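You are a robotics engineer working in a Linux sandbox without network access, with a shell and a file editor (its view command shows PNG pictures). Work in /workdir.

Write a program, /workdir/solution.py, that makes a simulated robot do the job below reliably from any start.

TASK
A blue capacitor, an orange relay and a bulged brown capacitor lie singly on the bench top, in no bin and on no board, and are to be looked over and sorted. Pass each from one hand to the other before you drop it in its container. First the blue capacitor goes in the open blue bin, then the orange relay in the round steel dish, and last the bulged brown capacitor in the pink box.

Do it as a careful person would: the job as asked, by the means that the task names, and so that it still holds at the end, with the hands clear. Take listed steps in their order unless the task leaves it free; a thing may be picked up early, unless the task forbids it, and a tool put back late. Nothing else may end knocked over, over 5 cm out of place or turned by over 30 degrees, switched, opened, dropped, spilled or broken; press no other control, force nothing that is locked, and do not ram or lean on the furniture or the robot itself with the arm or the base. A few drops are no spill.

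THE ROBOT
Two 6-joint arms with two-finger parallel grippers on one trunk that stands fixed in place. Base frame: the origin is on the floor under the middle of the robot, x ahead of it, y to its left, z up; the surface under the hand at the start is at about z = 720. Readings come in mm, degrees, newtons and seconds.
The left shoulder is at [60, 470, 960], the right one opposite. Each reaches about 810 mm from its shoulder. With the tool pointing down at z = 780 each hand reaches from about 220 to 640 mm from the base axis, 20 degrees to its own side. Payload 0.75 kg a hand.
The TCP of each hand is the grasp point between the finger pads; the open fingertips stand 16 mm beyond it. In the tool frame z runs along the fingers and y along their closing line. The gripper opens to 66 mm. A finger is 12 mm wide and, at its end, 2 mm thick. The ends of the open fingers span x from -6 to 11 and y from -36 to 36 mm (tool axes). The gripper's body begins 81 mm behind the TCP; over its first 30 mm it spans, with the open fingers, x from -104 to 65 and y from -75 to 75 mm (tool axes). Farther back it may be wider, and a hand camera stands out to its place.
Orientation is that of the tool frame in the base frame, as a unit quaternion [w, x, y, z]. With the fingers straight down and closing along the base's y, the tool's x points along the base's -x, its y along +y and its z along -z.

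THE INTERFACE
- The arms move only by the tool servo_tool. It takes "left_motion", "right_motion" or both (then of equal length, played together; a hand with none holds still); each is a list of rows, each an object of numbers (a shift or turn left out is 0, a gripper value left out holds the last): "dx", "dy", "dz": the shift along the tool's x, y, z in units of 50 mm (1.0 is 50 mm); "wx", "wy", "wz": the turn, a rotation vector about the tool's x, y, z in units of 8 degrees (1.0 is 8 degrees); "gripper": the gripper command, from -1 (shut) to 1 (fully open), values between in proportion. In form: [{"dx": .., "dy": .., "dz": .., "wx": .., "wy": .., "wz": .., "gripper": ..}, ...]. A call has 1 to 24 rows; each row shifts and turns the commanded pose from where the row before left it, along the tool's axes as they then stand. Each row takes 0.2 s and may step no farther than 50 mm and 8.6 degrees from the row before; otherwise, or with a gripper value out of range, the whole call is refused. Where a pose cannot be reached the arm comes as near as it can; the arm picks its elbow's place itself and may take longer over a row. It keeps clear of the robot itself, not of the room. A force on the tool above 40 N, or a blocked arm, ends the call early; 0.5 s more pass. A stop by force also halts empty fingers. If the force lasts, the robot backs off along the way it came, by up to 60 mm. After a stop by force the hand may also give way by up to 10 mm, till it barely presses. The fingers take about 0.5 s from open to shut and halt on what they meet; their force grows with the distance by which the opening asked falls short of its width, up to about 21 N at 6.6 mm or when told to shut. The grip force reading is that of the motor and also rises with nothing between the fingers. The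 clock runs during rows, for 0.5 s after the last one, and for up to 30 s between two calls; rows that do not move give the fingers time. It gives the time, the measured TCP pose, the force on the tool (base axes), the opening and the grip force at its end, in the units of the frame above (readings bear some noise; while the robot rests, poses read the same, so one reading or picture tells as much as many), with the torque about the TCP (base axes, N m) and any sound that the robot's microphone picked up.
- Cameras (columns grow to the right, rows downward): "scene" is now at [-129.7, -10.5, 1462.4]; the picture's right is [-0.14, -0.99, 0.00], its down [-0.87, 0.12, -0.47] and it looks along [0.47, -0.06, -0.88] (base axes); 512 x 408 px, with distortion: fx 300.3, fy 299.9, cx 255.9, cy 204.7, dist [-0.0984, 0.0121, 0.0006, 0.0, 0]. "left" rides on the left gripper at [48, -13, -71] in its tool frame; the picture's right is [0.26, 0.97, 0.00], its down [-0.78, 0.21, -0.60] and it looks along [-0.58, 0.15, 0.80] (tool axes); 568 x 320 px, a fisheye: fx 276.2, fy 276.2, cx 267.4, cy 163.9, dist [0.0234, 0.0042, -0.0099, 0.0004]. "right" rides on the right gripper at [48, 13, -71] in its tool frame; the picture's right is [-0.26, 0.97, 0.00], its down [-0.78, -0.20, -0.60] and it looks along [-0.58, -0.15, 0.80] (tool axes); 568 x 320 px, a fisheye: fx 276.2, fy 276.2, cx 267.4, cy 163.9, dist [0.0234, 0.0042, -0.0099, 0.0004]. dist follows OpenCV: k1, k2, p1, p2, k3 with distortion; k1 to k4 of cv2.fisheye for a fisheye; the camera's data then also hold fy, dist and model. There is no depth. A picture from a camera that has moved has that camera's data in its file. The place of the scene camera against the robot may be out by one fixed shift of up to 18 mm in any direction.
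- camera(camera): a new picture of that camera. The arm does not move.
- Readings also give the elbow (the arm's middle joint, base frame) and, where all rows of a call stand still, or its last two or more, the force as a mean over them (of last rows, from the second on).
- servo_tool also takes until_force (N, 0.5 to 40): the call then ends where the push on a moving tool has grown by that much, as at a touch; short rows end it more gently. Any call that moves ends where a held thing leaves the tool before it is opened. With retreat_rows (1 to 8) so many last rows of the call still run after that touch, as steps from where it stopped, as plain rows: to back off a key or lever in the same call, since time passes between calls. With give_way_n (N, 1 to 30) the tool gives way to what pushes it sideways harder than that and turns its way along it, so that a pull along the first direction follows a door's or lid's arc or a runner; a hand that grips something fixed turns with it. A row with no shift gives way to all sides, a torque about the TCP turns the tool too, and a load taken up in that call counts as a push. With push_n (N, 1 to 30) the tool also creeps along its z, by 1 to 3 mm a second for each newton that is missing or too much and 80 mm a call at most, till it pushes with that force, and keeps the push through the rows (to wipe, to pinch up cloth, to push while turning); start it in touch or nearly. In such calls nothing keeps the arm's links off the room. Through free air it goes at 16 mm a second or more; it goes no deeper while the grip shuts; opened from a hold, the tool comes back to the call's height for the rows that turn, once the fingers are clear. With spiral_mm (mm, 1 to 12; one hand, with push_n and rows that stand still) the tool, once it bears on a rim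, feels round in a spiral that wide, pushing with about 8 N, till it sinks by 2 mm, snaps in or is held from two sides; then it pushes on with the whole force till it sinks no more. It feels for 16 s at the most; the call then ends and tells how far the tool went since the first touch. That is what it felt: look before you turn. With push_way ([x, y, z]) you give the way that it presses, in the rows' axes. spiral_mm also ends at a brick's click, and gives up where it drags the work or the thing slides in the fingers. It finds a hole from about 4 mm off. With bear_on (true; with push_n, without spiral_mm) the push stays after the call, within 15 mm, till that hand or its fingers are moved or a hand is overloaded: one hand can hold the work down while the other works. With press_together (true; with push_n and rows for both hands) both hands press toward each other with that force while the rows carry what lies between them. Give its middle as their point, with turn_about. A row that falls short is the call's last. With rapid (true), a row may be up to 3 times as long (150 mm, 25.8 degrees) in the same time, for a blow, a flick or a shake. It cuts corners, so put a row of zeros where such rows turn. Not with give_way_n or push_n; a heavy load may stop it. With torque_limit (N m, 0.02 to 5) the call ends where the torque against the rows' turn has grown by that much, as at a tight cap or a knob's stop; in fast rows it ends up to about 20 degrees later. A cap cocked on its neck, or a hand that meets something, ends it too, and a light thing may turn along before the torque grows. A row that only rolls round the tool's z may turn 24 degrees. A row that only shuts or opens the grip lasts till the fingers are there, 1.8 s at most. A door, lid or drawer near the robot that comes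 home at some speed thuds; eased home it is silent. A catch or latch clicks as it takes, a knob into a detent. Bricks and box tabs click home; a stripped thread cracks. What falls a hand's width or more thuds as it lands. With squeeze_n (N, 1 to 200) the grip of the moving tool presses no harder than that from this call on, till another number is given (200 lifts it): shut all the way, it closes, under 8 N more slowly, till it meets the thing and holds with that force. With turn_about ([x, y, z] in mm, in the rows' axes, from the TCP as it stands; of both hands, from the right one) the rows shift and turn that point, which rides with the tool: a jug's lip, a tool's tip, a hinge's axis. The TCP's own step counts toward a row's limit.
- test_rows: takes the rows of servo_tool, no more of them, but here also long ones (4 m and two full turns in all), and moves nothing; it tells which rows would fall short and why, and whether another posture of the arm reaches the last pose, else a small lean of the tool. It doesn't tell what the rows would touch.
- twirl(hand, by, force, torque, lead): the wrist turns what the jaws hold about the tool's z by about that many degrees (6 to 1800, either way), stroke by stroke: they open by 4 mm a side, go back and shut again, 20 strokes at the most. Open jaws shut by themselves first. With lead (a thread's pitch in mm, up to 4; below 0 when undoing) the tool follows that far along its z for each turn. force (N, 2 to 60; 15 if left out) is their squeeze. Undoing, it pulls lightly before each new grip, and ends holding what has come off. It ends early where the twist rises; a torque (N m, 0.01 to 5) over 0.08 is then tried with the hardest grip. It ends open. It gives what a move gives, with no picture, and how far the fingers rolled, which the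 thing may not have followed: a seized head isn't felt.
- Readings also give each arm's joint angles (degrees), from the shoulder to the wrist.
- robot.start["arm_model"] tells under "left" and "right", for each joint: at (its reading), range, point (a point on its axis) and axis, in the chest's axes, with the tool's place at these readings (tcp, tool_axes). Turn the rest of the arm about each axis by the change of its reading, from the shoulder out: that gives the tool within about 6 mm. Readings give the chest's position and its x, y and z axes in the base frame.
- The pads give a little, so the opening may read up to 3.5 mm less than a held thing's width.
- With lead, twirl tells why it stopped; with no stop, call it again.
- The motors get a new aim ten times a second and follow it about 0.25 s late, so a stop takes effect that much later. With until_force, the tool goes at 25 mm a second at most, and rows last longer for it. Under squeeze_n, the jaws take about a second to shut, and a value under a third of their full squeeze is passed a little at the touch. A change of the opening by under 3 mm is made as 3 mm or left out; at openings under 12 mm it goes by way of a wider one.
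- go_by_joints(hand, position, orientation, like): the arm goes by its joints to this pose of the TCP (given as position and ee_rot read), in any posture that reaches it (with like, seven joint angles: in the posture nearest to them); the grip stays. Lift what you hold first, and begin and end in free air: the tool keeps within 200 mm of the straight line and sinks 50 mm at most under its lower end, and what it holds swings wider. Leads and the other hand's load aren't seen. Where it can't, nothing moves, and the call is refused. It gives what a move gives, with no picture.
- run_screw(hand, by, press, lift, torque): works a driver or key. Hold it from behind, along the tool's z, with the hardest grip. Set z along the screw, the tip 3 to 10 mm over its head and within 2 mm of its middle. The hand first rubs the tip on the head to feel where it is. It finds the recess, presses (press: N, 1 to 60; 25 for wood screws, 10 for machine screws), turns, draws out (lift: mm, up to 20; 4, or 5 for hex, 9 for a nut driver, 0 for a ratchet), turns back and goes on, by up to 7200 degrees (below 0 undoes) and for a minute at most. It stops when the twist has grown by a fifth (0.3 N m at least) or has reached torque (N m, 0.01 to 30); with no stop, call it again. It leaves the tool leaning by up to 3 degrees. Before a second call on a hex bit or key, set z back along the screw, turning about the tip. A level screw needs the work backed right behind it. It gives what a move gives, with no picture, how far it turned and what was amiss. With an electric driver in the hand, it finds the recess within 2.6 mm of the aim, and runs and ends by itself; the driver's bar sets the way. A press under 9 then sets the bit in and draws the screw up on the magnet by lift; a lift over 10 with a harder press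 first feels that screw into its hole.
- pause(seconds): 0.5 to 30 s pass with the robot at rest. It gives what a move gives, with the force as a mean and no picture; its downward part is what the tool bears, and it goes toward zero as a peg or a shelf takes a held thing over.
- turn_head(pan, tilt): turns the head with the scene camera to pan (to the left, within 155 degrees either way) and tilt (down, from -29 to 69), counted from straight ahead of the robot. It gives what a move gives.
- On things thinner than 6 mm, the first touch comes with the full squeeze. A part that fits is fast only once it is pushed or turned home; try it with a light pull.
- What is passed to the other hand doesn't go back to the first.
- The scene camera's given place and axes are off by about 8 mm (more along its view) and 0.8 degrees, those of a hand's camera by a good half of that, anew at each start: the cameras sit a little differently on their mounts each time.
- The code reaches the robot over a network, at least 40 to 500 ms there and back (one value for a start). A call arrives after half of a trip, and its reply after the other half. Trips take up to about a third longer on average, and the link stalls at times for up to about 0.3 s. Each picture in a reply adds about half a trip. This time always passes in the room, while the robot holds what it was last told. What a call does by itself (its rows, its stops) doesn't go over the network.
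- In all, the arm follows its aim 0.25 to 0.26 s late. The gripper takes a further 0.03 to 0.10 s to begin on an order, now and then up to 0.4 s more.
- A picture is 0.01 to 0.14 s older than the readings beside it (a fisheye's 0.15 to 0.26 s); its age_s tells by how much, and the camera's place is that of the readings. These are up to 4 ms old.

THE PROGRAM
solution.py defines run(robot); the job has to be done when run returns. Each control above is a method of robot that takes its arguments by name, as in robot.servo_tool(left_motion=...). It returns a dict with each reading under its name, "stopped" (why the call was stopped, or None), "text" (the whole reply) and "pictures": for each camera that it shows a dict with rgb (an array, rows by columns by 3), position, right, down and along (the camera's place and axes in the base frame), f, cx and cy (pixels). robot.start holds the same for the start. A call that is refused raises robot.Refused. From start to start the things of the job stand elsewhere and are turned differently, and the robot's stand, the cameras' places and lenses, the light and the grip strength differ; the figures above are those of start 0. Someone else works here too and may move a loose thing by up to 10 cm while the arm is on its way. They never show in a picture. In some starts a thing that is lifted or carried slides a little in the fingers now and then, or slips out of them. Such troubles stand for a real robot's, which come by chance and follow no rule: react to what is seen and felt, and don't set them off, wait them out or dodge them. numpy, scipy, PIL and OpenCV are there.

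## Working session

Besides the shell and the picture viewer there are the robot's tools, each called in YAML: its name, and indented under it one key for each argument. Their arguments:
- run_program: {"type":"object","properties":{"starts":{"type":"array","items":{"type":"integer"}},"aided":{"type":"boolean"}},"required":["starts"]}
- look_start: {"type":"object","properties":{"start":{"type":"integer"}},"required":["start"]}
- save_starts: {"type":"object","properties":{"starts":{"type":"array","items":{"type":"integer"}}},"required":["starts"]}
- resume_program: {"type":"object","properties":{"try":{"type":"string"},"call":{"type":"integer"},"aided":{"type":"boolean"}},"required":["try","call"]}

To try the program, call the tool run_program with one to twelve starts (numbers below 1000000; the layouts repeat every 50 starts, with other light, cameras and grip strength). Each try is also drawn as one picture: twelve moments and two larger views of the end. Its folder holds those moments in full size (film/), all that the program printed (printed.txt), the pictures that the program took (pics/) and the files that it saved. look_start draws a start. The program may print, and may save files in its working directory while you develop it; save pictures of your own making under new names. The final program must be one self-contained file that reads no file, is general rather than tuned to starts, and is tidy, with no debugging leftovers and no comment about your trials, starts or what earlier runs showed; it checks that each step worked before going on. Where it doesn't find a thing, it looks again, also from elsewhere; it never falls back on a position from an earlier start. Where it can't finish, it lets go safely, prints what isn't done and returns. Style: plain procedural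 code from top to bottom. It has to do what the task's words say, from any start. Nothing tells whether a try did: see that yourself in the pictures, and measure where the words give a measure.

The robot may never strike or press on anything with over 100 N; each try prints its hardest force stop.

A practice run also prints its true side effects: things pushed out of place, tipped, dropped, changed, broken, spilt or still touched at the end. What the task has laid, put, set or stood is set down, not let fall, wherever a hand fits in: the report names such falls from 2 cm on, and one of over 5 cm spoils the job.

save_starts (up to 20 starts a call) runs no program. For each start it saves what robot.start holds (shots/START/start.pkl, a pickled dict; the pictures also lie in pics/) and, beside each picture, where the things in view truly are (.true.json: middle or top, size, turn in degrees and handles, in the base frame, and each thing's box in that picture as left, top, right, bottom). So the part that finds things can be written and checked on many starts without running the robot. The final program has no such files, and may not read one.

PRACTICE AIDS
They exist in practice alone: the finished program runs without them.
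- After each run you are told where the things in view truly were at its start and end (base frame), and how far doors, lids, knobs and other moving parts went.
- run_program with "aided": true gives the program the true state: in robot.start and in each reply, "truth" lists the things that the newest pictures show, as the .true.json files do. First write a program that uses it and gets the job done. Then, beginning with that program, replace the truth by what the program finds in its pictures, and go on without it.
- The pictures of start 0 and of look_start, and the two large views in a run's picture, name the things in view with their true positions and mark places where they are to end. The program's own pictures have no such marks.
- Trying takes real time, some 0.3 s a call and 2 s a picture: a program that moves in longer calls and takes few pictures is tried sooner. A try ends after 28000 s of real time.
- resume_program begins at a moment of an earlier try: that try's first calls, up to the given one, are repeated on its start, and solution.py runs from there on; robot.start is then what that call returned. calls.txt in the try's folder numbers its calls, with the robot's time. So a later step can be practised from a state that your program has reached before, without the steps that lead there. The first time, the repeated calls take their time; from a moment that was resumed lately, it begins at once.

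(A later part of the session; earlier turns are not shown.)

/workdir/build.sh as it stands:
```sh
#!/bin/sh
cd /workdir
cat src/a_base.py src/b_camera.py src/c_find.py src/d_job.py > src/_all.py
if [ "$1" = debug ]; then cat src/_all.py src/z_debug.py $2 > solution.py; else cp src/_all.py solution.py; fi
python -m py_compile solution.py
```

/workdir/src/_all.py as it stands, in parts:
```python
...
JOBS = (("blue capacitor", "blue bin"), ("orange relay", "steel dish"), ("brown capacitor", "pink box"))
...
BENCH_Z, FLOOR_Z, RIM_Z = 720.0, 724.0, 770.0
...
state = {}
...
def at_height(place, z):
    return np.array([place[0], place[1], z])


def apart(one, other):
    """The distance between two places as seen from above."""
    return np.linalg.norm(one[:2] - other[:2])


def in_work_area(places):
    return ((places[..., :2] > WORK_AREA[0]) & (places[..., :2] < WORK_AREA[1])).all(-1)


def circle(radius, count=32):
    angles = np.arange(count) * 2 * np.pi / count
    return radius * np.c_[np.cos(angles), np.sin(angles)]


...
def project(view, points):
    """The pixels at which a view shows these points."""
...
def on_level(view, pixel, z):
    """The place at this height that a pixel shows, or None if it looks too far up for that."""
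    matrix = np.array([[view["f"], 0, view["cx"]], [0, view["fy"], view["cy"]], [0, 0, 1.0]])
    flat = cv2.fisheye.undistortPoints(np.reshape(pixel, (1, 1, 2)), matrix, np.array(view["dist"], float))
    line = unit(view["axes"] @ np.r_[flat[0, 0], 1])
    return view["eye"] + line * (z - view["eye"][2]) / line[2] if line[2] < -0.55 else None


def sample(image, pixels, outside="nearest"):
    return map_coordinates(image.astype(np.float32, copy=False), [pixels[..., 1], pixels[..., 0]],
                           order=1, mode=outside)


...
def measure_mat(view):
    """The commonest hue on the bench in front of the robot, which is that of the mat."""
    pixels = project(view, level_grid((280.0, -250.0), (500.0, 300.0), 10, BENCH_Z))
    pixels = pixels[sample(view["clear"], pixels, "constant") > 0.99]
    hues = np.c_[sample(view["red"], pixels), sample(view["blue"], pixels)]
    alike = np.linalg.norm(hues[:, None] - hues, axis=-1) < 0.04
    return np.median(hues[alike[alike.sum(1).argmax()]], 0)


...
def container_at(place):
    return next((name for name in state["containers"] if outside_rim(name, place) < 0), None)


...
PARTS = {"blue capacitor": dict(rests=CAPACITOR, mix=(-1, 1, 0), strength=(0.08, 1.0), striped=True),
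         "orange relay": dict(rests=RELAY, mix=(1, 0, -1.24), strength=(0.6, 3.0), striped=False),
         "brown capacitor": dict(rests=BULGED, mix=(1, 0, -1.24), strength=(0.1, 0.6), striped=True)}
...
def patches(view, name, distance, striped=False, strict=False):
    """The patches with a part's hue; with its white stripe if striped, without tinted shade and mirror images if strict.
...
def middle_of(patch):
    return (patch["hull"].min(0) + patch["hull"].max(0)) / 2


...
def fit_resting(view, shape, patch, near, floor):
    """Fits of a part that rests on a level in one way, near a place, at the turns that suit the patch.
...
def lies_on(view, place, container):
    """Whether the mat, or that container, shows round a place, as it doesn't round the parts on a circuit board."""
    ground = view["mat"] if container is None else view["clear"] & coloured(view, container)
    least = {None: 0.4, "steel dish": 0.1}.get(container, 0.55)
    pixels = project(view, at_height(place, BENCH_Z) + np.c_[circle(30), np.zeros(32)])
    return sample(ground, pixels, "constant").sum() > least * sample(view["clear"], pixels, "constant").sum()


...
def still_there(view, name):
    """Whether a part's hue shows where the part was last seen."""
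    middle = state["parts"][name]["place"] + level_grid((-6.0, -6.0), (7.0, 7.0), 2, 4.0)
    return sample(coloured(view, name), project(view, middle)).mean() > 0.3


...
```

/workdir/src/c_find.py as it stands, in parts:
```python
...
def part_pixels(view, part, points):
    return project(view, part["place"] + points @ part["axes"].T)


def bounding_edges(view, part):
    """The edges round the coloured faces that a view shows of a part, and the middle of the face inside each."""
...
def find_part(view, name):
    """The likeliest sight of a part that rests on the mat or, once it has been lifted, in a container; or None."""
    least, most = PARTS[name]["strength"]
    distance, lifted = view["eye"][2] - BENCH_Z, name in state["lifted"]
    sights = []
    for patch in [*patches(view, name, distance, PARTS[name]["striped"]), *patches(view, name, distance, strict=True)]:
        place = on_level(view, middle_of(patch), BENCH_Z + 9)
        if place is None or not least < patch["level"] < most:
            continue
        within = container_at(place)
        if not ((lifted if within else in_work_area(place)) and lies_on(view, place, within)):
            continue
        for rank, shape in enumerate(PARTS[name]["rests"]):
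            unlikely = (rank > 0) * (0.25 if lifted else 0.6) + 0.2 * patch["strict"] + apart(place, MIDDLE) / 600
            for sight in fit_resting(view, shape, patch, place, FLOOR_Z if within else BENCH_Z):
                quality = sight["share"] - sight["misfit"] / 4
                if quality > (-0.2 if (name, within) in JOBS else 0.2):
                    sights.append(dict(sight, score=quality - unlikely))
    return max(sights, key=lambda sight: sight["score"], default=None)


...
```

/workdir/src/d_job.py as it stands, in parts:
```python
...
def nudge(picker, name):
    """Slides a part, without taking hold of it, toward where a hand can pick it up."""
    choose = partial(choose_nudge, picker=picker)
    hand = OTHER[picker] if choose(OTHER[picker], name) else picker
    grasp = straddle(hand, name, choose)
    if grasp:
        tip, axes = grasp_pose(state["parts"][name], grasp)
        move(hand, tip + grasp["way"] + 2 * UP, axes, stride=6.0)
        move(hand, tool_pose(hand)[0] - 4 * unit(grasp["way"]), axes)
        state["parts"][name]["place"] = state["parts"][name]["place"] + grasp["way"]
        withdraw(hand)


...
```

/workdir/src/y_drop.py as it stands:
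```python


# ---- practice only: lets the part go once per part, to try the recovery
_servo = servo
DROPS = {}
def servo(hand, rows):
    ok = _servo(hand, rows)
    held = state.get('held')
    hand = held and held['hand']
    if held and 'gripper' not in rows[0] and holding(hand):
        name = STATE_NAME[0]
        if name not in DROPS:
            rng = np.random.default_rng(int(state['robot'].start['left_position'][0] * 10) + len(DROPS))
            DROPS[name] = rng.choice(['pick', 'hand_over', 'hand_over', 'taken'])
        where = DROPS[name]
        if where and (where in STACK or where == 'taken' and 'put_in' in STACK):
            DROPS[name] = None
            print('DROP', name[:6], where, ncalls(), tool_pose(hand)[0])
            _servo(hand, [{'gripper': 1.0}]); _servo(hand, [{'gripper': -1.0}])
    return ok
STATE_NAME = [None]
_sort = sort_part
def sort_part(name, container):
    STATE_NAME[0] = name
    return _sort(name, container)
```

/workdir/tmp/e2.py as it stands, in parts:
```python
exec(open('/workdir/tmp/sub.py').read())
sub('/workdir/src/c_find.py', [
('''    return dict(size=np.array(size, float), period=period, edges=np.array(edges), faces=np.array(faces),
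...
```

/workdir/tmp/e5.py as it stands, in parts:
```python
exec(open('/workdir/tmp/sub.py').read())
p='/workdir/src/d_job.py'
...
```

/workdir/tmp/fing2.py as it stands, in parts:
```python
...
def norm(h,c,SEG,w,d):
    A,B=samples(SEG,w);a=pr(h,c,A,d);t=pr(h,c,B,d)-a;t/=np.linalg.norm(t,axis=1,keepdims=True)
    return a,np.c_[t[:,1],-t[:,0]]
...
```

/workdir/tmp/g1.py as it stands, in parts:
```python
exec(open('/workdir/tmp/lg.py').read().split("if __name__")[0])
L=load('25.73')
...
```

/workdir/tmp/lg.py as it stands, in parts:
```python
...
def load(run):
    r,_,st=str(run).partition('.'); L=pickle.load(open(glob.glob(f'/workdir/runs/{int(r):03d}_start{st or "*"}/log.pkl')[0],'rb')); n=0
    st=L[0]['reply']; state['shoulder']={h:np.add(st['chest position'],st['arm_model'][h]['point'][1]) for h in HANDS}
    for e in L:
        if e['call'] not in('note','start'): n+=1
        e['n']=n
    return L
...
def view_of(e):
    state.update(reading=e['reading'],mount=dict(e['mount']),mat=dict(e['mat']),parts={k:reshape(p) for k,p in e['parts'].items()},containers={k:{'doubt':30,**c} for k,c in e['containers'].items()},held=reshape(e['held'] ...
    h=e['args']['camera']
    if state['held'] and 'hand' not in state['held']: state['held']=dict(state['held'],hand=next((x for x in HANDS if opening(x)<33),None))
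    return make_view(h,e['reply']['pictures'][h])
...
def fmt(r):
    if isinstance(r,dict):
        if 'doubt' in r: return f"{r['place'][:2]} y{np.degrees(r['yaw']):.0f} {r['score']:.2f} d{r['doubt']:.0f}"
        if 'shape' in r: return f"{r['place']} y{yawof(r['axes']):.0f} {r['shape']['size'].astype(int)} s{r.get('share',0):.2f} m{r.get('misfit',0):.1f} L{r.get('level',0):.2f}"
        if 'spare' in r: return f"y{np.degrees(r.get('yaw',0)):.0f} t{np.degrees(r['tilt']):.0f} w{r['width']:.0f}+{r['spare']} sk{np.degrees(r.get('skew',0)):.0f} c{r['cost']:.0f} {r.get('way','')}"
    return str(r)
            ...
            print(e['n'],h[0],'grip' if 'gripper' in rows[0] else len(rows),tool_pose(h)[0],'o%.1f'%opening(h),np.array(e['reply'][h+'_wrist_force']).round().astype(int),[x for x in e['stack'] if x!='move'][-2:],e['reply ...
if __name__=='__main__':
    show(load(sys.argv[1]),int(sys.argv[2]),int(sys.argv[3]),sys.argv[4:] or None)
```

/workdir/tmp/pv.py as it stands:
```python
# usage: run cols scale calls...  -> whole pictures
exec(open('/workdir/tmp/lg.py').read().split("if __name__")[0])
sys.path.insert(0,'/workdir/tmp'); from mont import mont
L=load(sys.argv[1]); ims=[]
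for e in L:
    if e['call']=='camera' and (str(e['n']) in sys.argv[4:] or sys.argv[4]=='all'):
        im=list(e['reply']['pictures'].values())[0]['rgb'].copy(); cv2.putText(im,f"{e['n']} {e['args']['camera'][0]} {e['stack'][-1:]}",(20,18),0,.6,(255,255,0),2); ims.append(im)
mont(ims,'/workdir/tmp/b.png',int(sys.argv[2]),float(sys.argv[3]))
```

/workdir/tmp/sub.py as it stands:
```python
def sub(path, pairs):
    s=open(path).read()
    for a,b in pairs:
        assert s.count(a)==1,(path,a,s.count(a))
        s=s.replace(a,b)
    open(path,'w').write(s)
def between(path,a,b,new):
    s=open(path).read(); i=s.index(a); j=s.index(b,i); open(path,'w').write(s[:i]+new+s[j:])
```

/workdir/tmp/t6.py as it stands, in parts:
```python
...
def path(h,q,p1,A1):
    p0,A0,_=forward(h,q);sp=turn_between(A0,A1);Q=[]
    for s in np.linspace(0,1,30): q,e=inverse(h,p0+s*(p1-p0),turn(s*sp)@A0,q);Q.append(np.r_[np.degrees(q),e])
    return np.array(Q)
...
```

```bash
cd /workdir && sed -i 's/tip + grasp\["way"\] + 2 \* UP/tip + grasp["way"] + 5 * UP/' src/d_job.py && python tmp/lg.py 26.73 158 166 "brown capacitor" | cut -c1-125; python tmp/lg.py 26.73 198 268 "brown capacitor" | cut -c1-125 | grep -v "^[0-9]* look"
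```

```text
158 r 6 [ 398.6 -199.   884.4] o66.0 [15 13  0] ['sort_part', 'locate'] 
159 look right ['locate']
      find_part ['brown capacitor'] [233.4  47.1 729. ] y170 [28 18 18] s1.00 m0.7 L0.00
      locate ['pink box'] True
160 r 7 [ 302.3 -370.4  938.3] o66.0 [14  6  0] ['pick', 'park'] 
161 r 1 [ 302.1 -370.6  938.2] o66.0 [6 2 0] ['pick', 'park'] 
      choose_grasp ['left', 'brown capacitor'] None
      hover ['left', 'brown capacitor'] None
      pick ['left', 'brown capacitor'] None
162 l 11 [226.2  65.1 840.5] o65.8 [-7 17  0] ['sort_part', 'search'] 
163 look left ['search']
      find_part ['brown capacitor'] [256.2   5.7 729. ] y177 [28 18 18] s0.62 m1.5 L0.00
      search ['brown capacitor'] True
      choose_grasp ['left', 'brown capacitor'] y357 t18 w18+18 sk0 c-11 
164 l 10 [271.7   5.  822.3] o65.8 [-12  19   1] ['pick', 'hover'] 
165 l 2 [264.5   4.8 802.1] o65.8 [ 4 -5  6] ['pick', 'hover'] 
166 look left ['hover']
      find_part ['brown capacitor'] [256.8   5.4 729. ] y0 [28 18 18] s1.00 m0.5 L0.00
      choose_grasp ['left', 'brown capacitor'] y0 t12 w18+18 sk0 c-16 
      hover ['left', 'brown capacitor'] y0 t12 w18+18 sk0 c-16 
198 r 4 [ 394.9 -196.9  821.7] o0.0 [ -3  -2 -10] ['sort_part'] 
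199 r grip [ 395.4 -196.5  823.1] o66.0 [-3 -3 -9] ['sort_part'] 
200 r 8 [249.5 -13.9 840.8] o66.0 [ -8 -20  -1] ['sort_part', 'search'] 
202 r 5 [236.9 -41.9 937.2] o66.0 [ 0 -2 -9] ['sort_part', 'search'] 
204 r 3 [263.9  21.3 941.8] o66.0 [-12 -27  -8] ['sort_part', 'search'] 
206 r 6 [ 212.6 -109.3  939.5] o66.0 [ 8 18  3] ['sort_part', 'search'] 
208 r 10 [ 249.6 -110.3  935.7] o66.0 [ -9 -15  -4] ['sort_part', 'search'] 
210 r 5 [ 363.4 -169.8  933. ] o66.0 [-14 -13  -6] ['sort_part', 'search'] 
212 r 8 [251.7  20.1 934.1] o66.0 [-10 -26  -7] ['sort_part', 'search'] 
214 r 13 [ 330.6 -199.6  936.9] o66.0 [12 13  2] ['sort_part', 'search'] 
      find_part ['brown capacitor'] [324.7  50.2 729. ] y161 [28 18 18] s0.77 m1.7 L0.00
      search ['brown capacitor'] True
      choose_grasp ['right', 'brown capacitor'] y251 t18 w32+18 sk20 c15 
216 r 24 [324.4  33.6 822.4] o66.0 [-11 -19   1] ['pick', 'hover'] 
217 r 2 [324.1  43.5 800.8] o66.0 [-6 -9  4] ['pick', 'hover'] 
219 r 3 [323.2  33.7 819.3] o66.0 [12 20 -6] ['hover', 'search'] 
220 r 21 [317.   33.9 844.3] o66.0 [-12 -22  -2] ['hover', 'search'] 
      find_part ['brown capacitor'] [321.6  19.3 729. ] y-1 [28 18 18] s1.00 m1.8 L0.00
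      search ['brown capacitor'] True
      choose_grasp ['right', 'brown capacitor'] y89 t6 w31+18 sk10 c-1 
222 r 6 [321.7  10.2 800.6] o66.0 [4 6 5] ['pick', 'hover'] 
      find_part ['brown capacitor'] [326.5  17.5 729. ] y-1 [28 18 18] s0.65 m1.2 L0.00
      choose_grasp ['right', 'brown capacitor'] None
      hover ['right', 'brown capacitor'] None
      pick ['right', 'brown capacitor'] None
      choose_grasp ['right', 'brown capacitor'] None
      choose_nudge ['left', 'brown capacitor'] None
      choose_nudge ['right', 'brown capacitor'] None
      hover ['right', 'brown capacitor'] None
      nudge ['right', 'brown capacitor'] None
224 r 4 [321.3  12.4 818.2] o66.0 [-2 -4 -9] ['sort_part', 'search'] 
225 r 6 [318.    1.  840.4] o66.0 [14 25 -1] ['sort_part', 'search'] 
      find_part ['brown capacitor'] [323.5  19.3 729. ] y-1 [28 18 18] s1.00 m0.4 L0.00
      search ['brown capacitor'] True
      choose_grasp ['right', 'brown capacitor'] y269 t0 w31+18 sk10 c2 
227 r 19 [321.8  34.2 803.9] o66.0 [-14 -28   0] ['pick', 'hover'] 
      choose_grasp ['right', 'brown capacitor'] y269 t0 w31+18 sk10 c-3 
      hover ['right', 'brown capacitor'] y269 t0 w31+18 sk10 c-3 
229 r grip [321.3  35.  804.4] o49.0 [-13 -28   1] ['sort_part', 'pick'] 
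230 r 4 [321.1  29.1 771.6] o49.0 [-1 -3  4] ['descend', 'settle'] 
232 r 4 [323.3  24.8 744.4] o49.0 [4 6 5] ['descend', 'settle'] 
233 r 2 [323.   23.  740.7] o49.0 [3 8 4] ['descend', 'settle'] 
      descend ['right', 'brown capacitor'] False
235 r 7 [323.6  20.6 821.1] o49.0 [ 2  4 -7] ['sort_part', 'pick'] 
236 r grip [323.5  21.1 823.4] o66.0 [-4 -6 -8] ['sort_part', 'pick'] 
      choose_grasp ['right', 'brown capacitor'] y269 t0 w31+18 sk10 c-3 
237 r 3 [322.6  35.5 803.4] o66.0 [-12 -26   3] ['pick', 'hover'] 
      choose_grasp ['right', 'brown capacitor'] y269 t0 w31+18 sk10 c-3 
      hover ['right', 'brown capacitor'] y269 t0 w31+18 sk10 c-3 
239 r grip [322.5  37.  803.6] o49.0 [ -9 -16   1] ['sort_part', 'pick'] 
240 r 4 [321.2  29.9 773.8] o49.0 [3 8 6] ['descend', 'settle'] 
242 r 4 [323.3  22.9 741.9] o49.0 [3 8 4] ['descend', 'settle'] 
      descend ['right', 'brown capacitor'] False
244 r 7 [323.   20.2 818.2] o49.0 [-3 -4 -9] ['sort_part', 'pick'] 
245 r grip [323.3  20.6 818.9] o66.0 [-1  0 -8] ['sort_part', 'pick'] 
      choose_grasp ['right', 'brown capacitor'] y269 t0 w31+18 sk10 c-3 
246 r 3 [322.7  34.8 804.9] o66.0 [-14 -25   1] ['pick', 'hover'] 
      choose_grasp ['right', 'brown capacitor'] y269 t0 w31+18 sk10 c-3 
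      hover ['right', 'brown capacitor'] y269 t0 w31+18 sk10 c-3 
248 r grip [323.5  36.4 804.7] o49.0 [-10 -20   2] ['sort_part', 'pick'] 
249 r 4 [321.8  28.9 772.3] o49.0 [-2 -3  4] ['descend', 'settle'] 
251 r 4 [323.7  23.3 743.9] o49.0 [3 7 5] ['descend', 'settle'] 
253 r 4 [323.1  20.5 724.4] o49.0 [3 8 7] ['descend', 'lower'] 
      lower ['right'] True
      descend ['right', 'brown capacitor'] True
254 r grip [322.4  19.5 722.2] o0.0 [1 3 4] ['sort_part', 'pick'] 
255 r grip [329.6  18.1 724.6] o49.2 [ -4 -12   7] ['sort_part', 'pick'] 
256 r 8 [323.9  18.3 817.4] o49.7 [-1 -5 -8] ['sort_part', 'pick'] 
257 r grip [324.8  19.8 820.4] o65.8 [ 9 16 -4] ['sort_part', 'pick'] 
      pick ['right', 'brown capacitor'] None
      choose_grasp ['right', 'brown capacitor'] y269 t0 w31+18 sk10 c-3 
258 r 19 [314.1   0.4 839.6] o65.8 [14 25 -2] ['sort_part', 'search'] 
      find_part ['brown capacitor'] [322.3  -5.6 729. ] y-4 [28 18 18] s0.90 m1.0 L0.00
      search ['brown capacitor'] True
      choose_grasp ['right', 'brown capacitor'] y-4 t6 w18+18 sk0 c-4 
260 r 10 [316.9  -2.7 805.6] o65.8 [2 3 5] ['pick', 'hover'] 
      find_part ['brown capacitor'] [326.3  -5.1 729. ] y178 [28 18 18] s0.88 m0.9 L0.00
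      choose_grasp ['right', 'brown capacitor'] y358 t6 w18+18 sk0 c-10 
      hover ['right', 'brown capacitor'] y358 t6 w18+18 sk0 c-10 
262 r grip [315.1  -5.8 801. ] o35.8 [-14 -22   2] ['sort_part', 'pick'] 
263 r 3 [320.3  -5.7 774.2] o35.8 [-12 -21   3] ['descend', 'settle'] 
      find_part ['brown capacitor'] [331.4  -6.3 729. ] y-3 [28 18 18] s0.79 m0.5 L0.00
265 r 4 [329.   -6.8 743. ] o35.8 [-13 -20   5] ['descend', 'settle'] 
      find_part ['brown capacitor'] [335.6  -7.8 729. ] y-2 [28 18 18] s0.73 m0.6 L0.00
267 r 4 [336.1  -6.5 724.9] o35.5 [-11 -16   6] ['descend', 'lower'] 
      lower ['right'] True
      descend ['right', 'brown capacitor'] True
268 r grip [336.5  -5.9 724.5] o16.6 [-11 -15   6] ['sort_part', 'pick'] 
```

```bash
cd /workdir && python tmp/pv.py 26.73 2 1.0 218 226 228 231 234 252
```

```text
(no output)
```

View /workdir/tmp/b.png

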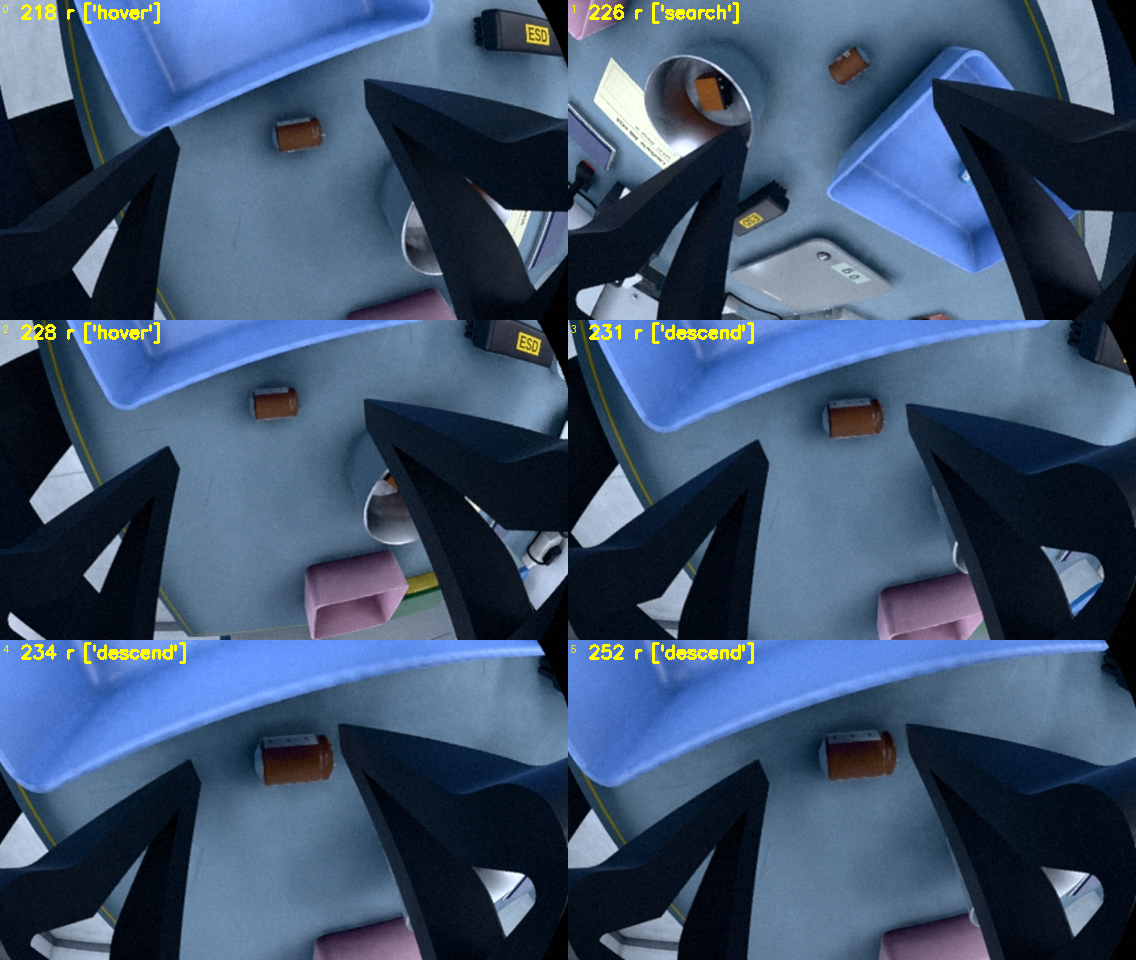

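```bash
cd /workdir && cat > tmp/why.py <<'E'
# usage: why.py RUN name calls...
exec(open('/workdir/tmp/lg.py').read().split("if __name__")[0])
L=load(sys.argv[1]); name=[n for n in PARTS if n.startswith(sys.argv[2])][0]
for e in L:
    if e['call']=='camera' and str(e['n']) in sys.argv[3:]:
        view=view_of(e); distance=view['eye'][2]-BENCH_Z
        print(e['n'],'known',state['parts'][name]['place'],'mat share %.2f'%view['mat'].mean(),'still',still_there(view,name))
        for patch in [*patches(view,name,distance,PARTS[name]['striped']),*patches(view,name,distance,strict=True)]:
            place=on_level(view,middle_of(patch),BENCH_Z+9)
            if place is None: continue
            within=container_at(place)
            pixels=project(view,at_height(place,BENCH_Z)+np.c_[circle(30),np.zeros(32)])
            print('   ',place,'strict',patch['strict'],'level %.2f'%patch['level'],within,'lies',lies_on(view,place,within),'ring %.1f/%.1f'%(sample(view['mat'],pixels,'constant').sum(),sample(view['clear'],pixels,'constant').sum()),[fmt(s) for s in fit_resting(view,PARTS[name]['rests'][0],patch,place,BENCH_Z)])
E
python tmp/why.py 26.73 br 218 226 228 231 234 252
```

```text
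218 known [324.7  50.2 729. ] mat share 0.27 still False
    [333.5  18.2 729. ] strict False level 0.49 None lies True ring 20.9/32.0 ['[332.   19.6 729. ] y-0 [28 18 18] s0.52 m1.7 L0.00', '[332.   19.6 729. ] y180 [28 18 18] s0.52 m1.7 L0.00']
    [332.6  18.4 729. ] strict True level 0.52 None lies True ring 21.2/32.0 ['[331.5  19.1 729. ] y-1 [28 18 18] s0.55 m2.2 L0.00', '[331.5  19.1 729. ] y179 [28 18 18] s0.55 m2.2 L0.00']
226 known [326.5  17.5 729. ] mat share 0.26 still True
    [322.9  19.5 729. ] strict False level 0.49 None lies True ring 23.3/32.0 ['[322.4  18.7 729. ] y177 [28 18 18] s0.72 m1.4 L0.00', '[323.5  19.3 729. ] y-1 [28 18 18] s1.00 m0.4 L0.00']
    [423.6 -40.9 729. ] strict False level 0.66 steel dish lies True ring 3.5/31.3 ['[423.1 -40.8 729. ] y-55 [28 18 18] s0.24 m8.8 L0.00', '[420.  -40.4 729. ] y116 [28 18 18] s0.21 m9.2 L0.00']
    [322.7  19.2 729. ] strict True level 0.51 None lies True ring 23.3/32.0 ['[321.9  19.3 729. ] y177 [28 18 18] s0.83 m2.3 L0.00', '[323.3  19.3 729. ] y-2 [28 18 18] s0.95 m2.1 L0.00']
    [414.5 -42.1 729. ] strict True level 0.94 steel dish lies True ring 0.5/30.8 ['[414.5 -42.1 729. ] y51 [28 18 18] s0.90 m1.4 L0.00', '[414.2 -42.3 729. ] y-129 [28 18 18] s0.68 m1.4 L0.00']
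228 known [323.5  19.3 729. ] mat share 0.31 still True
    [325.6  17.6 729. ] strict False level 0.50 None lies True ring 20.9/32.0 ['[325.5  19.4 729. ] y2 [28 18 18] s0.62 m2.0 L0.00', '[325.5  19.4 729. ] y-178 [28 18 18] s0.62 m2.0 L0.00']
    [325.6  17.  729. ] strict True level 0.52 None lies True ring 21.2/32.0 ['[325.  16. 729.] y2 [28 18 18] s0.42 m2.7 L0.00', '[325.  16. 729.] y-178 [28 18 18] s0.42 m2.7 L0.00']
231 known [323.5  19.3 729. ] mat share 0.28 still True
    [330.2  15.4 729. ] strict False level 0.50 None lies True ring 14.9/30.0 ['[329.8  17.5 729. ] y3 [28 18 18] s0.58 m2.2 L0.00', '[329.8  17.5 729. ] y-177 [28 18 18] s0.58 m2.2 L0.00']
    [329.9  15.2 729. ] strict True level 0.52 None lies True ring 15.4/30.0 ['[329.2  13.8 729. ] y0 [28 18 18] s0.47 m3.1 L0.00', '[329.2  13.8 729. ] y-180 [28 18 18] s0.47 m3.1 L0.00']
234 known [323.5  19.3 729. ] mat share 0.22 still False
    [334.8  14.  729. ] strict False level 0.41 None lies False ring 9.0/27.0 ['[334.1  15.9 729. ] y2 [28 18 18] s0.52 m2.8 L0.00', '[334.1  15.9 729. ] y-178 [28 18 18] s0.52 m2.8 L0.00']
    [334.4  13.6 729. ] strict True level 0.42 None lies False ring 9.0/27.0 ['[335.1  11.6 729. ] y1 [28 18 18] s0.35 m2.9 L0.00', '[335.1  11.6 729. ] y-179 [28 18 18] s0.35 m2.9 L0.00']
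252 known [323.5  19.3 729. ] mat share 0.23 still True
    [334.3  14.1 729. ] strict False level 0.42 None lies False ring 9.2/27.0 ['[332.2  16.1 729. ] y2 [28 18 18] s0.33 m3.1 L0.00', '[332.2  16.1 729. ] y-178 [28 18 18] s0.33 m3.1 L0.00']
    [333.7  14.2 729. ] strict True level 0.43 None lies False ring 9.6/27.6 ['[332.2  12.1 729. ] y2 [28 18 18] s0.42 m3.3 L0.00', '[332.2  12.1 729. ] y-178 [28 18 18] s0.42 m3.3 L0.00']
```

```bash
cd /workdir && python - <<'E'
exec(open('/workdir/tmp/sub.py').read())
sub('/workdir/src/c_find.py',[
('''    """The likeliest sight of a part that rests on the mat or, once it has been lifted, in a container; or None."""
''','''    """The likeliest sight of a part that rests on the mat or, once it has been lifted, in a container; or None.

    Less is asked of a sight where the part is expected.
    """
'''),
('''        within = container_at(place)
        if not ((lifted if within else in_work_area(place)) and lies_on(view, place, within)):
            continue
''','''        within = container_at(place)
        as_before = within is None and name in state["parts"] and apart(place, state["parts"][name]["place"]) < 20
        if not (as_before or (lifted if within else in_work_area(place)) and lies_on(view, place, within)):
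            continue
'''),
('''(-0.2 if (name, within) in JOBS else 0.2)''','''(-0.2 if as_before or (name, within) in JOBS else 0.2)'''),
])
E
./build.sh debug src/y_drop.py
cat > tmp/newfinds.py <<'E'
exec(open('/workdir/tmp/lg.py').read().split("if __name__")[0])
import os
runs=[os.path.basename(d).replace('_start','.') for r in (18,19,22,23,24,25,26) for d in sorted(glob.glob(f'/workdir/runs/{r:03d}_start*')) if os.path.exists(d+'/log.pkl')]
k=int(sys.argv[1]); out=[]
for run in runs[k::2]:
    L=load(run); cam=None; v=None
    for e in L:
        if e['call']=='camera': cam=e; v=None
        if e['call']=='note' and e['name']=='find_part' and not e['result'] and e['args'][0] in cam['parts'] and cam['n']<330:
            name=e['args'][0]
            v=v or view_of(cam)
            if 'corners' not in state['parts'][name]['shape']: pass
            p=project(v,state['parts'][name]['place'])
            if not(0<p[0]<568 and 0<p[1]<320): continue
            s=find_part(v,name)
            if s:
                q=project(v,s['place']); im=cv2.copyMakeBorder(v['rgb'],60,60,60,60,0); x,y=q.astype(int); im=im[max(y,0):max(y,0)+120,max(x,0):max(x,0)+120].copy()
                for a,b in bounding_edges(v,s)[0]:
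                    pa,pb=(part_pixels(v,s,np.array([a,b]))-[max(x,0),max(y,0)]+60).astype(int); cv2.line(im,tuple(map(int,pa)),tuple(map(int,pb)),(255,255,0),1)
                im=cv2.resize(im,(120,120)); cv2.putText(im,f"{run}:{cam['n']}{name[:2]}",(0,10),0,.38,(255,255,255),1); out.append(im)
pickle.dump(out,open(f'/workdir/tmp/nf{k}.pkl','wb')); print(len(out))
E
(timeout 560 python tmp/newfinds.py 0 & timeout 560 python tmp/newfinds.py 1; wait)
```

```text
52
95
```

```bash
cd /workdir && python - <<'E'
import pickle,numpy as np,cv2
o=pickle.load(open('tmp/nf0.pkl','rb'))+pickle.load(open('tmp/nf1.pkl','rb'))
n=13
while len(o)%n: o.append(np.zeros((120,120,3),np.uint8))
cv2.imwrite('tmp/b.png',np.vstack([np.hstack(o[i:i+n]) for i in range(0,len(o),n)])[...,::-1])
E
```

```text
(no output)
```

View /workdir/tmp/b.png

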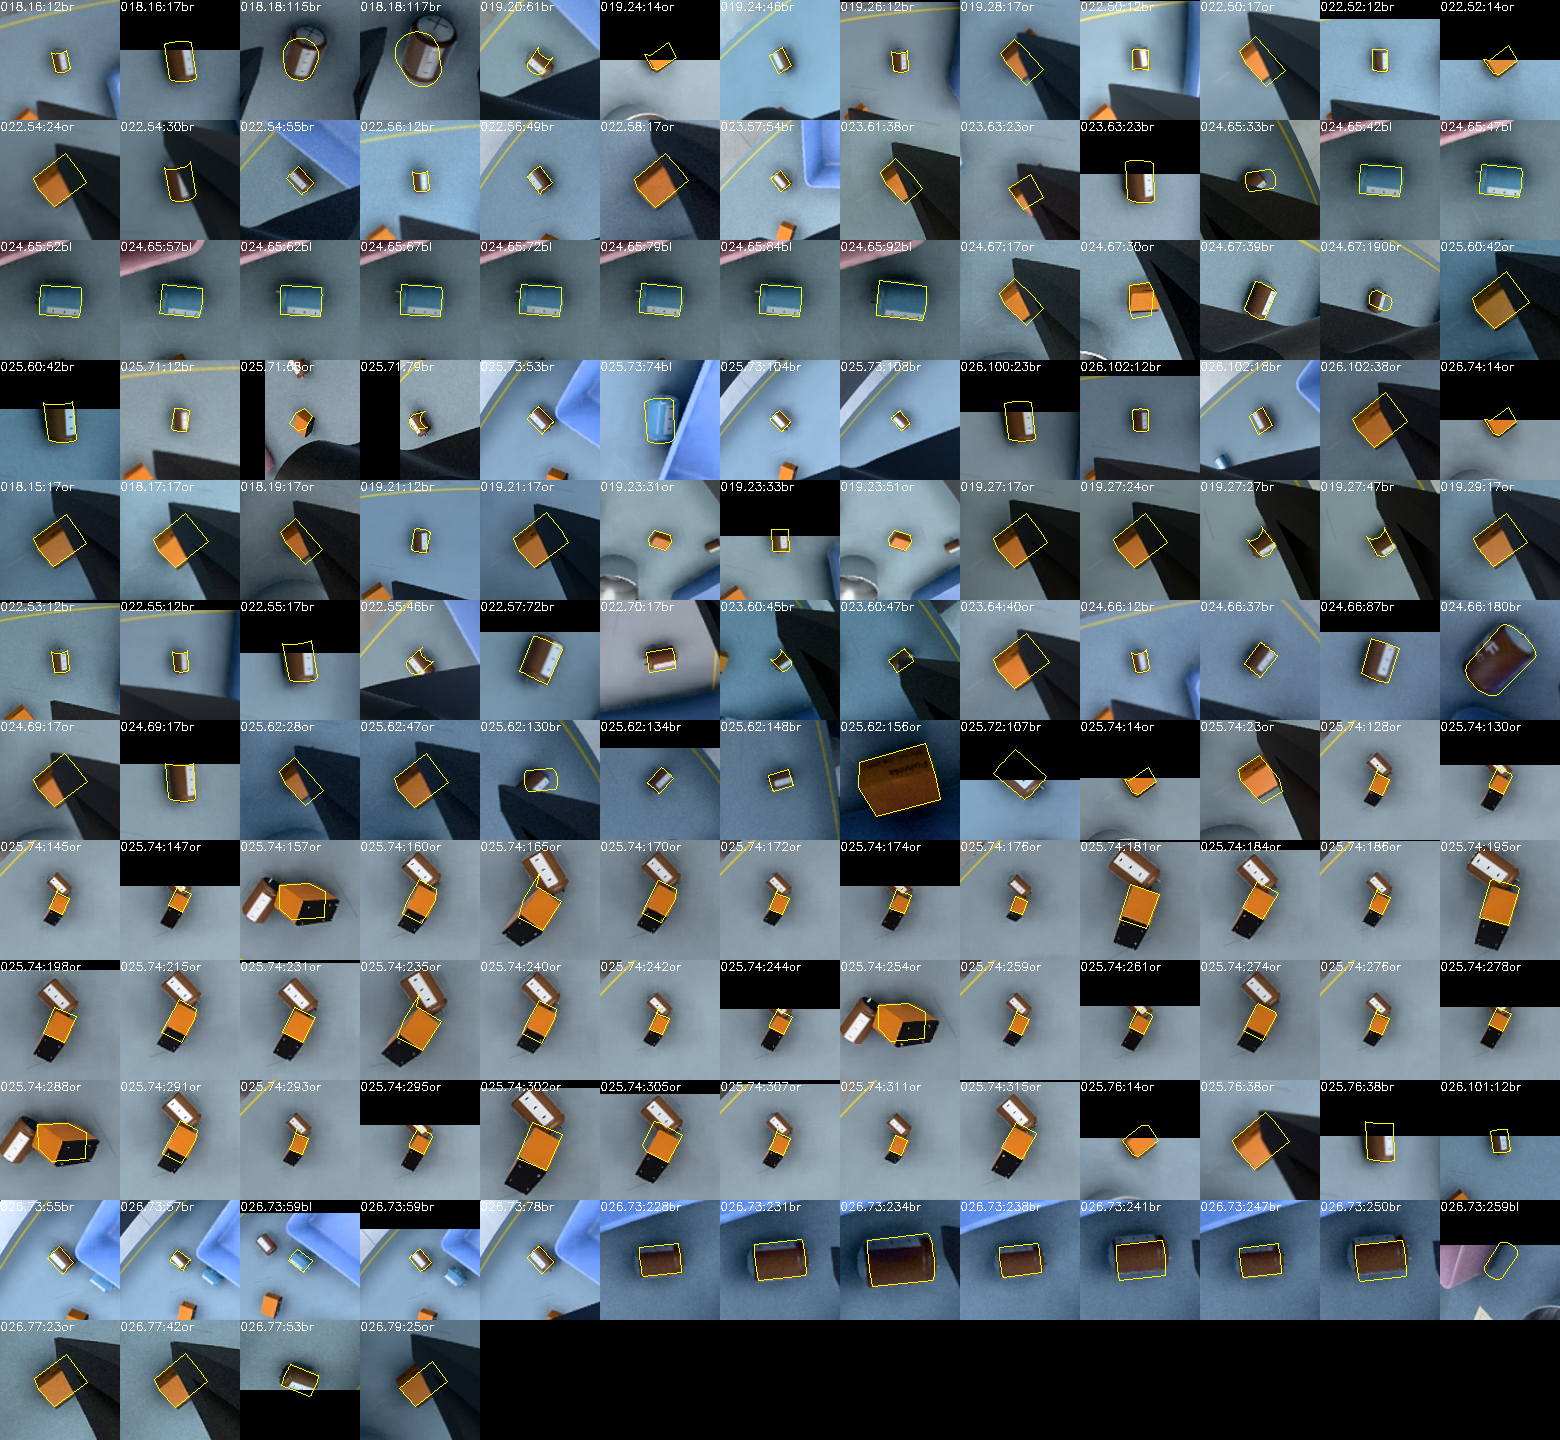

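```bash
cd /workdir && python tmp/lg.py 26.73 95 282 "blue capacitor" | grep -B1 "find_part" | cut -c1-120 | head -40; python tmp/lg.py 18.18 110 120 "brown capacitor" | cut -c1-120; python tmp/pv.py 18.18 2 1.0 113 115 117
```

```text
163 look left ['search']
      find_part ['blue capacitor'] [311.1 169.  733. ] y38 [28 18 18] s0.84 m0.7 L0.00
--
201 look right ['search']
      find_part ['blue capacitor'] [300.1 151.4 733. ] y36 [28 18 18] s0.89 m0.5 L0.00
--
203 look right ['search']
      find_part ['blue capacitor'] [284.1 156.2 733. ] y32 [28 18 18] s0.92 m0.7 L0.00
--
205 look right ['search']
      find_part ['blue capacitor'] [280.6 160.1 733. ] y39 [28 18 18] s0.94 m0.5 L0.00
--
207 look right ['search']
      find_part ['blue capacitor'] [288.7 152.3 733. ] y37 [28 18 18] s0.94 m1.0 L0.00
--
209 look right ['search']
      find_part ['blue capacitor'] [297.1  19.5 729. ] y82 [28 18 18] s0.64 m1.2 L0.00
--
213 look right ['search']
      find_part ['blue capacitor'] [280.4 158.3 733. ] y40 [28 18 18] s1.00 m0.7 L0.00
--
221 look right ['search']
      find_part ['blue capacitor'] [298.5 161.5 733. ] y72 [28 18 18] s0.48 m1.7 L0.00
--
223 look right ['hover']
      find_part ['blue capacitor'] [299.9 163.  733. ] y34 [28 18 18] s0.95 m0.7 L0.00
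--
226 look right ['search']
      find_part ['blue capacitor'] [ 401.2 -136.   729. ] y-1 [28 18 18] s0.50 m1.2 L0.00
--
261 look right ['hover']
      find_part ['blue capacitor'] [309.6 168.4 733. ] y68 [28 18 18] s0.50 m1.2 L0.00
110 l 3 [272.1  64.1 793.7] o66.0 [-7 12  5] ['pick', 'hover'] 
111 look left ['hover']
      find_part ['brown capacitor'] [307.2  60.1 729. ] y-178 [28 18 18] s0.74 m0.4 L0.00
      choose_grasp ['left', 'brown capacitor'] y2 t-18 w18+18 sk0 c-15 
      hover ['left', 'brown capacitor'] y2 t-18 w18+18 sk0 c-15 
112 l grip [273.9  63.7 794.1] o36.0 [-5  9  5] ['sort_part', 'pick'] 
113 l 3 [282.7  55.5 769.5] o36.0 [-5 15  4] ['descend', 'settle'] 
114 l 2 [282.8  58.8 768.6] o36.0 [  4 -10  -5] ['descend', 'settle'] 
115 look left ['descend']
116 l 4 [299.9  59.9 741.6] o36.0 [-7 12  6] ['descend', 'settle'] 
117 look left ['descend']
118 l 3 [307.6  60.1 725. ] o36.5 [-7 16  9] ['descend', 'lower'] 
      lower ['left'] True
      descend ['left', 'brown capacitor'] True
119 l grip [308.4  60.9 724.8] o16.6 [-7 13  8] ['sort_part', 'pick'] 
120 l 8 [276.3  60.4 823.1] o16.3 [ 3 -5 -8] ['sort_part', 'pick'] 
      pick ['left', 'brown capacitor'] y2 t-18 w18+18 sk0 c-15 
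```

View /workdir/tmp/b.png

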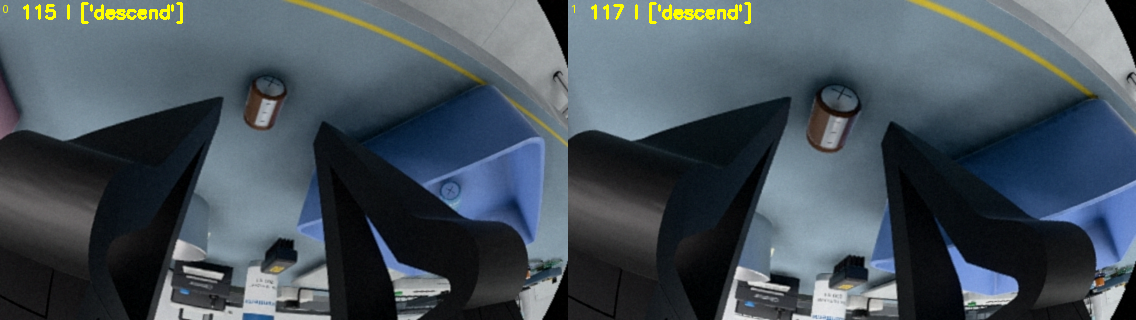

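```bash
cd /workdir && cat > tmp/falses.py <<'E'
exec(open('/workdir/tmp/lg.py').read().split("if __name__")[0])
import os
runs=[os.path.basename(d).replace('_start','.') for r in (18,19,22,23,24,25,26) for d in sorted(glob.glob(f'/workdir/runs/{r:03d}_start*')) if os.path.exists(d+'/log.pkl')]
tot=0; out=[]; true=[]
for run in runs:
    L=load(run); done=set(); cam=None
    for e in L:
        if e['call']=='camera': cam=e
        if e['call']=='note' and e['name']=='sort_part' and e['result']: done.add(e['args'][0])
        if e['call']=='note' and e['name']=='find_part':
            name=e['args'][0]; s=e['result']
            if name in done:
                tot+=name[0:2]=='bl'
                if s and abs(s['place'][2]-s['shape']['size'][2]/2-720)<1:
                    v=view_of(cam); q=project(v,s['place']); im=cv2.copyMakeBorder(v['rgb'],60,60,60,60,0); x,y=q.astype(int); im=im[max(y,0):max(y,0)+120,max(x,0):max(x,0)+120].copy()
                    lv=[p['level'] for p in patches(v,name,v['eye'][2]-720,PARTS[name]['striped']) if np.linalg.norm(middle_of(p)-q)<15]
                    print(run,e['n'],name[:2],fmt(s),np.round(lv,2).tolist())
                    im=cv2.resize(im,(120,120)); cv2.putText(im,f"{run}:{cam['n']}{name[:2]}",(0,10),0,.38,(255,255,255),1); out.append(im)
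            elif s and name[:2]=='bl' and s['place'][2]<730 and len(true)<400 and np.random.rand()<.5:
                v=view_of(cam); q=project(v,s['place'])
                lv=[p['level'] for p in patches(v,name,v['eye'][2]-720,True) if np.linalg.norm(middle_of(p)-q)<15]
                if lv: true.append((round(float(max(lv)),2),run,e['n'],round(s['share']-s['misfit']/4,2)))
print(tot); print(sorted(true)[:25]); print(np.percentile([t[0] for t in true],[5,25,50]).round(2).tolist())
n=10
while len(out)%n: out.append(np.zeros((120,120,3),np.uint8))
cv2.imwrite('/workdir/tmp/b.png',np.vstack([np.hstack(out[i:i+n]) for i in range(0,len(out),n)])[...,::-1])
E
python tmp/falses.py | sed 's/np.float64//g'; python tmp/why.py 18.18 br 111 115 117
```

```text
022.55 127 bl [ 578.  -182.4  729. ] y9 [28 18 18] s0.78 m1.9 L0.00 [0.25]
025.62 138 bl [244.7  10.9 729. ] y83 [28 18 18] s0.55 m0.9 L0.00 [0.10999999940395355]
025.62 175 bl [ 217.5 -147.4  734. ] y-8 [18 18 28] s0.52 m0.7 L0.00 [0.10000000149011612]
026.73 209 bl [297.1  19.5 729. ] y82 [28 18 18] s0.64 m1.2 L0.00 [0.10000000149011612]
026.73 226 bl [ 401.2 -136.   729. ] y-1 [28 18 18] s0.50 m1.2 L0.00 [0.09000000357627869]
026.74 144 bl [ 541.7 -191.9  729. ] y87 [28 18 18] s0.62 m1.2 L0.00 [0.25999999046325684, 0.2800000011920929]
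026.74 204 bl [ 552.6 -178.7  729. ] y16 [28 18 18] s0.75 m2.0 L0.00 [0.2199999988079071]
716
[(0.08, '025.62', 18, (0.22)), (0.08, '025.73', 178, (0.48)), (0.08, '025.73', 190, (0.33)), (0.08, '025.73', 223, (0.69)), (0.14, '022.53', 6, (0.73)), (0.15, '018.17', 6, (0.7)), (0.16, '018.18', 6, (0.81)), (0.16, '019.24', 6, (0.78)), (0.16, '022.57', 6, (0.82)), (0.16, '024.66', 6, (0.68)), (0.16, '024.69', 6, (0.69)), (0.16, '026.77', 6, (0.8)), (0.17, '019.20', 6, (0.81)), (0.17, '019.23', 6, (0.87)), (0.17, '019.26', 6, (0.71)), (0.17, '019.28', 6, (0.65)), (0.17, '019.29', 6, (0.79)), (0.17, '022.54', 6, (0.57)), (0.17, '023.57', 6, (0.79)), (0.17, '023.63', 6, (0.85)), (0.17, '025.75', 6, (0.72)), (0.18, '018.12', 6, (0.87)), (0.18, '018.16', 6, (0.72)), (0.18, '019.27', 6, (0.66)), (0.18, '025.62', 6, (0.8))]
[0.16, 0.23, 0.27]
111 known [300.7  60.1 729. ] mat share 0.37 still True
    [309.2  60.8 729. ] strict False level 0.28 None lies True ring 32.0/32.0 ['[307.2  60.1 729. ] y-178 [28 18 18] s0.74 m0.4 L0.00', '[307.1  60.1 729. ] y1 [28 18 18] s0.81 m1.0 L0.00']
    [310.   60.5 729. ] strict True level 0.31 None lies True ring 32.0/32.0 ['[306.9  60.1 729. ] y-179 [28 18 18] s0.74 m1.5 L0.00', '[306.7  60.1 729. ] y1 [28 18 18] s0.79 m2.5 L0.00']
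115 known [307.2  60.1 729. ] mat share 0.34 still True
    [320.9  58.7 729. ] strict False level 0.28 None lies True ring 27.6/28.0 ['[320.6  59.6 729. ] y-12 [28 18 18] s0.31 m4.5 L0.00', '[320.9  59.4 729. ] y166 [28 18 18] s0.22 m5.4 L0.00']
    [313.9  57.8 729. ] strict True level 0.31 None lies True ring 29.0/29.0 ['[309.   59.4 729. ] y-170 [28 18 18] s0.38 m4.7 L0.00', '[314.7  60.3 729. ] y9 [28 18 18] s0.61 m2.8 L0.00']
117 known [307.2  60.1 729. ] mat share 0.37 still True
    [325.5  56.8 729. ] strict False level 0.22 None lies True ring 20.2/25.0 ['[326.8  56.8 729. ] y-6 [28 18 18] s0.32 m2.7 L0.00', '[325.7  60.5 729. ] y-179 [28 18 18] s0.25 m5.5 L0.00']
    [317.2  57.8 729. ] strict True level 0.24 None lies True ring 25.6/25.6 ['[313.9  57.1 729. ] y-160 [28 18 18] s0.45 m3.2 L0.00', '[319.   58.5 729. ] y19 [28 18 18] s0.53 m2.0 L0.00']
```

```bash
cd /workdir && cat > tmp/lv.py <<'E'
exec(open('/workdir/tmp/lg.py').read().split("if __name__")[0])
import os
runs=[os.path.basename(d).replace('_start','.') for r in (18,19,22,23,24,25,26) for d in sorted(glob.glob(f'/workdir/runs/{r:03d}_start*')) if os.path.exists(d+'/log.pkl')]
true=[]
for run in runs:
    L=load(run); cam=None
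    for e in L:
        if e['call']=='camera': cam=e
        if e['call']=='note' and e['name']=='find_part' and e['result'] and e['args'][0][:2]=='bl' and cam['n']<330:
            name=e['args'][0]; s=e['result']; inbin=abs(s['place'][2]-s['shape']['size'][2]/2-724)<1
            v=view_of(cam); q=project(v,s['place'])
            lv=[p['level'] for p in patches(v,name,v['eye'][2]-720,True) if np.linalg.norm(middle_of(p)-q)<15]
            if lv and max(lv)<.16:
                im=cv2.copyMakeBorder(v['rgb'],60,60,60,60,0); x,y=q.astype(int); im=cv2.resize(im[max(y,0):max(y,0)+120,max(x,0):max(x,0)+120].copy(),(120,120))
                cv2.putText(im,f"{run}:{cam['n']}",(0,10),0,.38,(255,255,255),1); cv2.putText(im,f"{max(lv):.3f} q{s['share']-s['misfit']/4:.1f}",(0,115),0,.4,(255,255,0),1)
                true.append((float(max(lv)),im))
out=[t[1] for t in sorted(true,key=lambda t:t[0])][:60]
n=10
while len(out)%n: out.append(np.zeros((120,120,3),np.uint8))
cv2.imwrite('/workdir/tmp/b.png',np.vstack([np.hstack(out[i:i+n]) for i in range(0,len(out),n)])[...,::-1])
E
python tmp/lv.py
```

```text
(no output)
```

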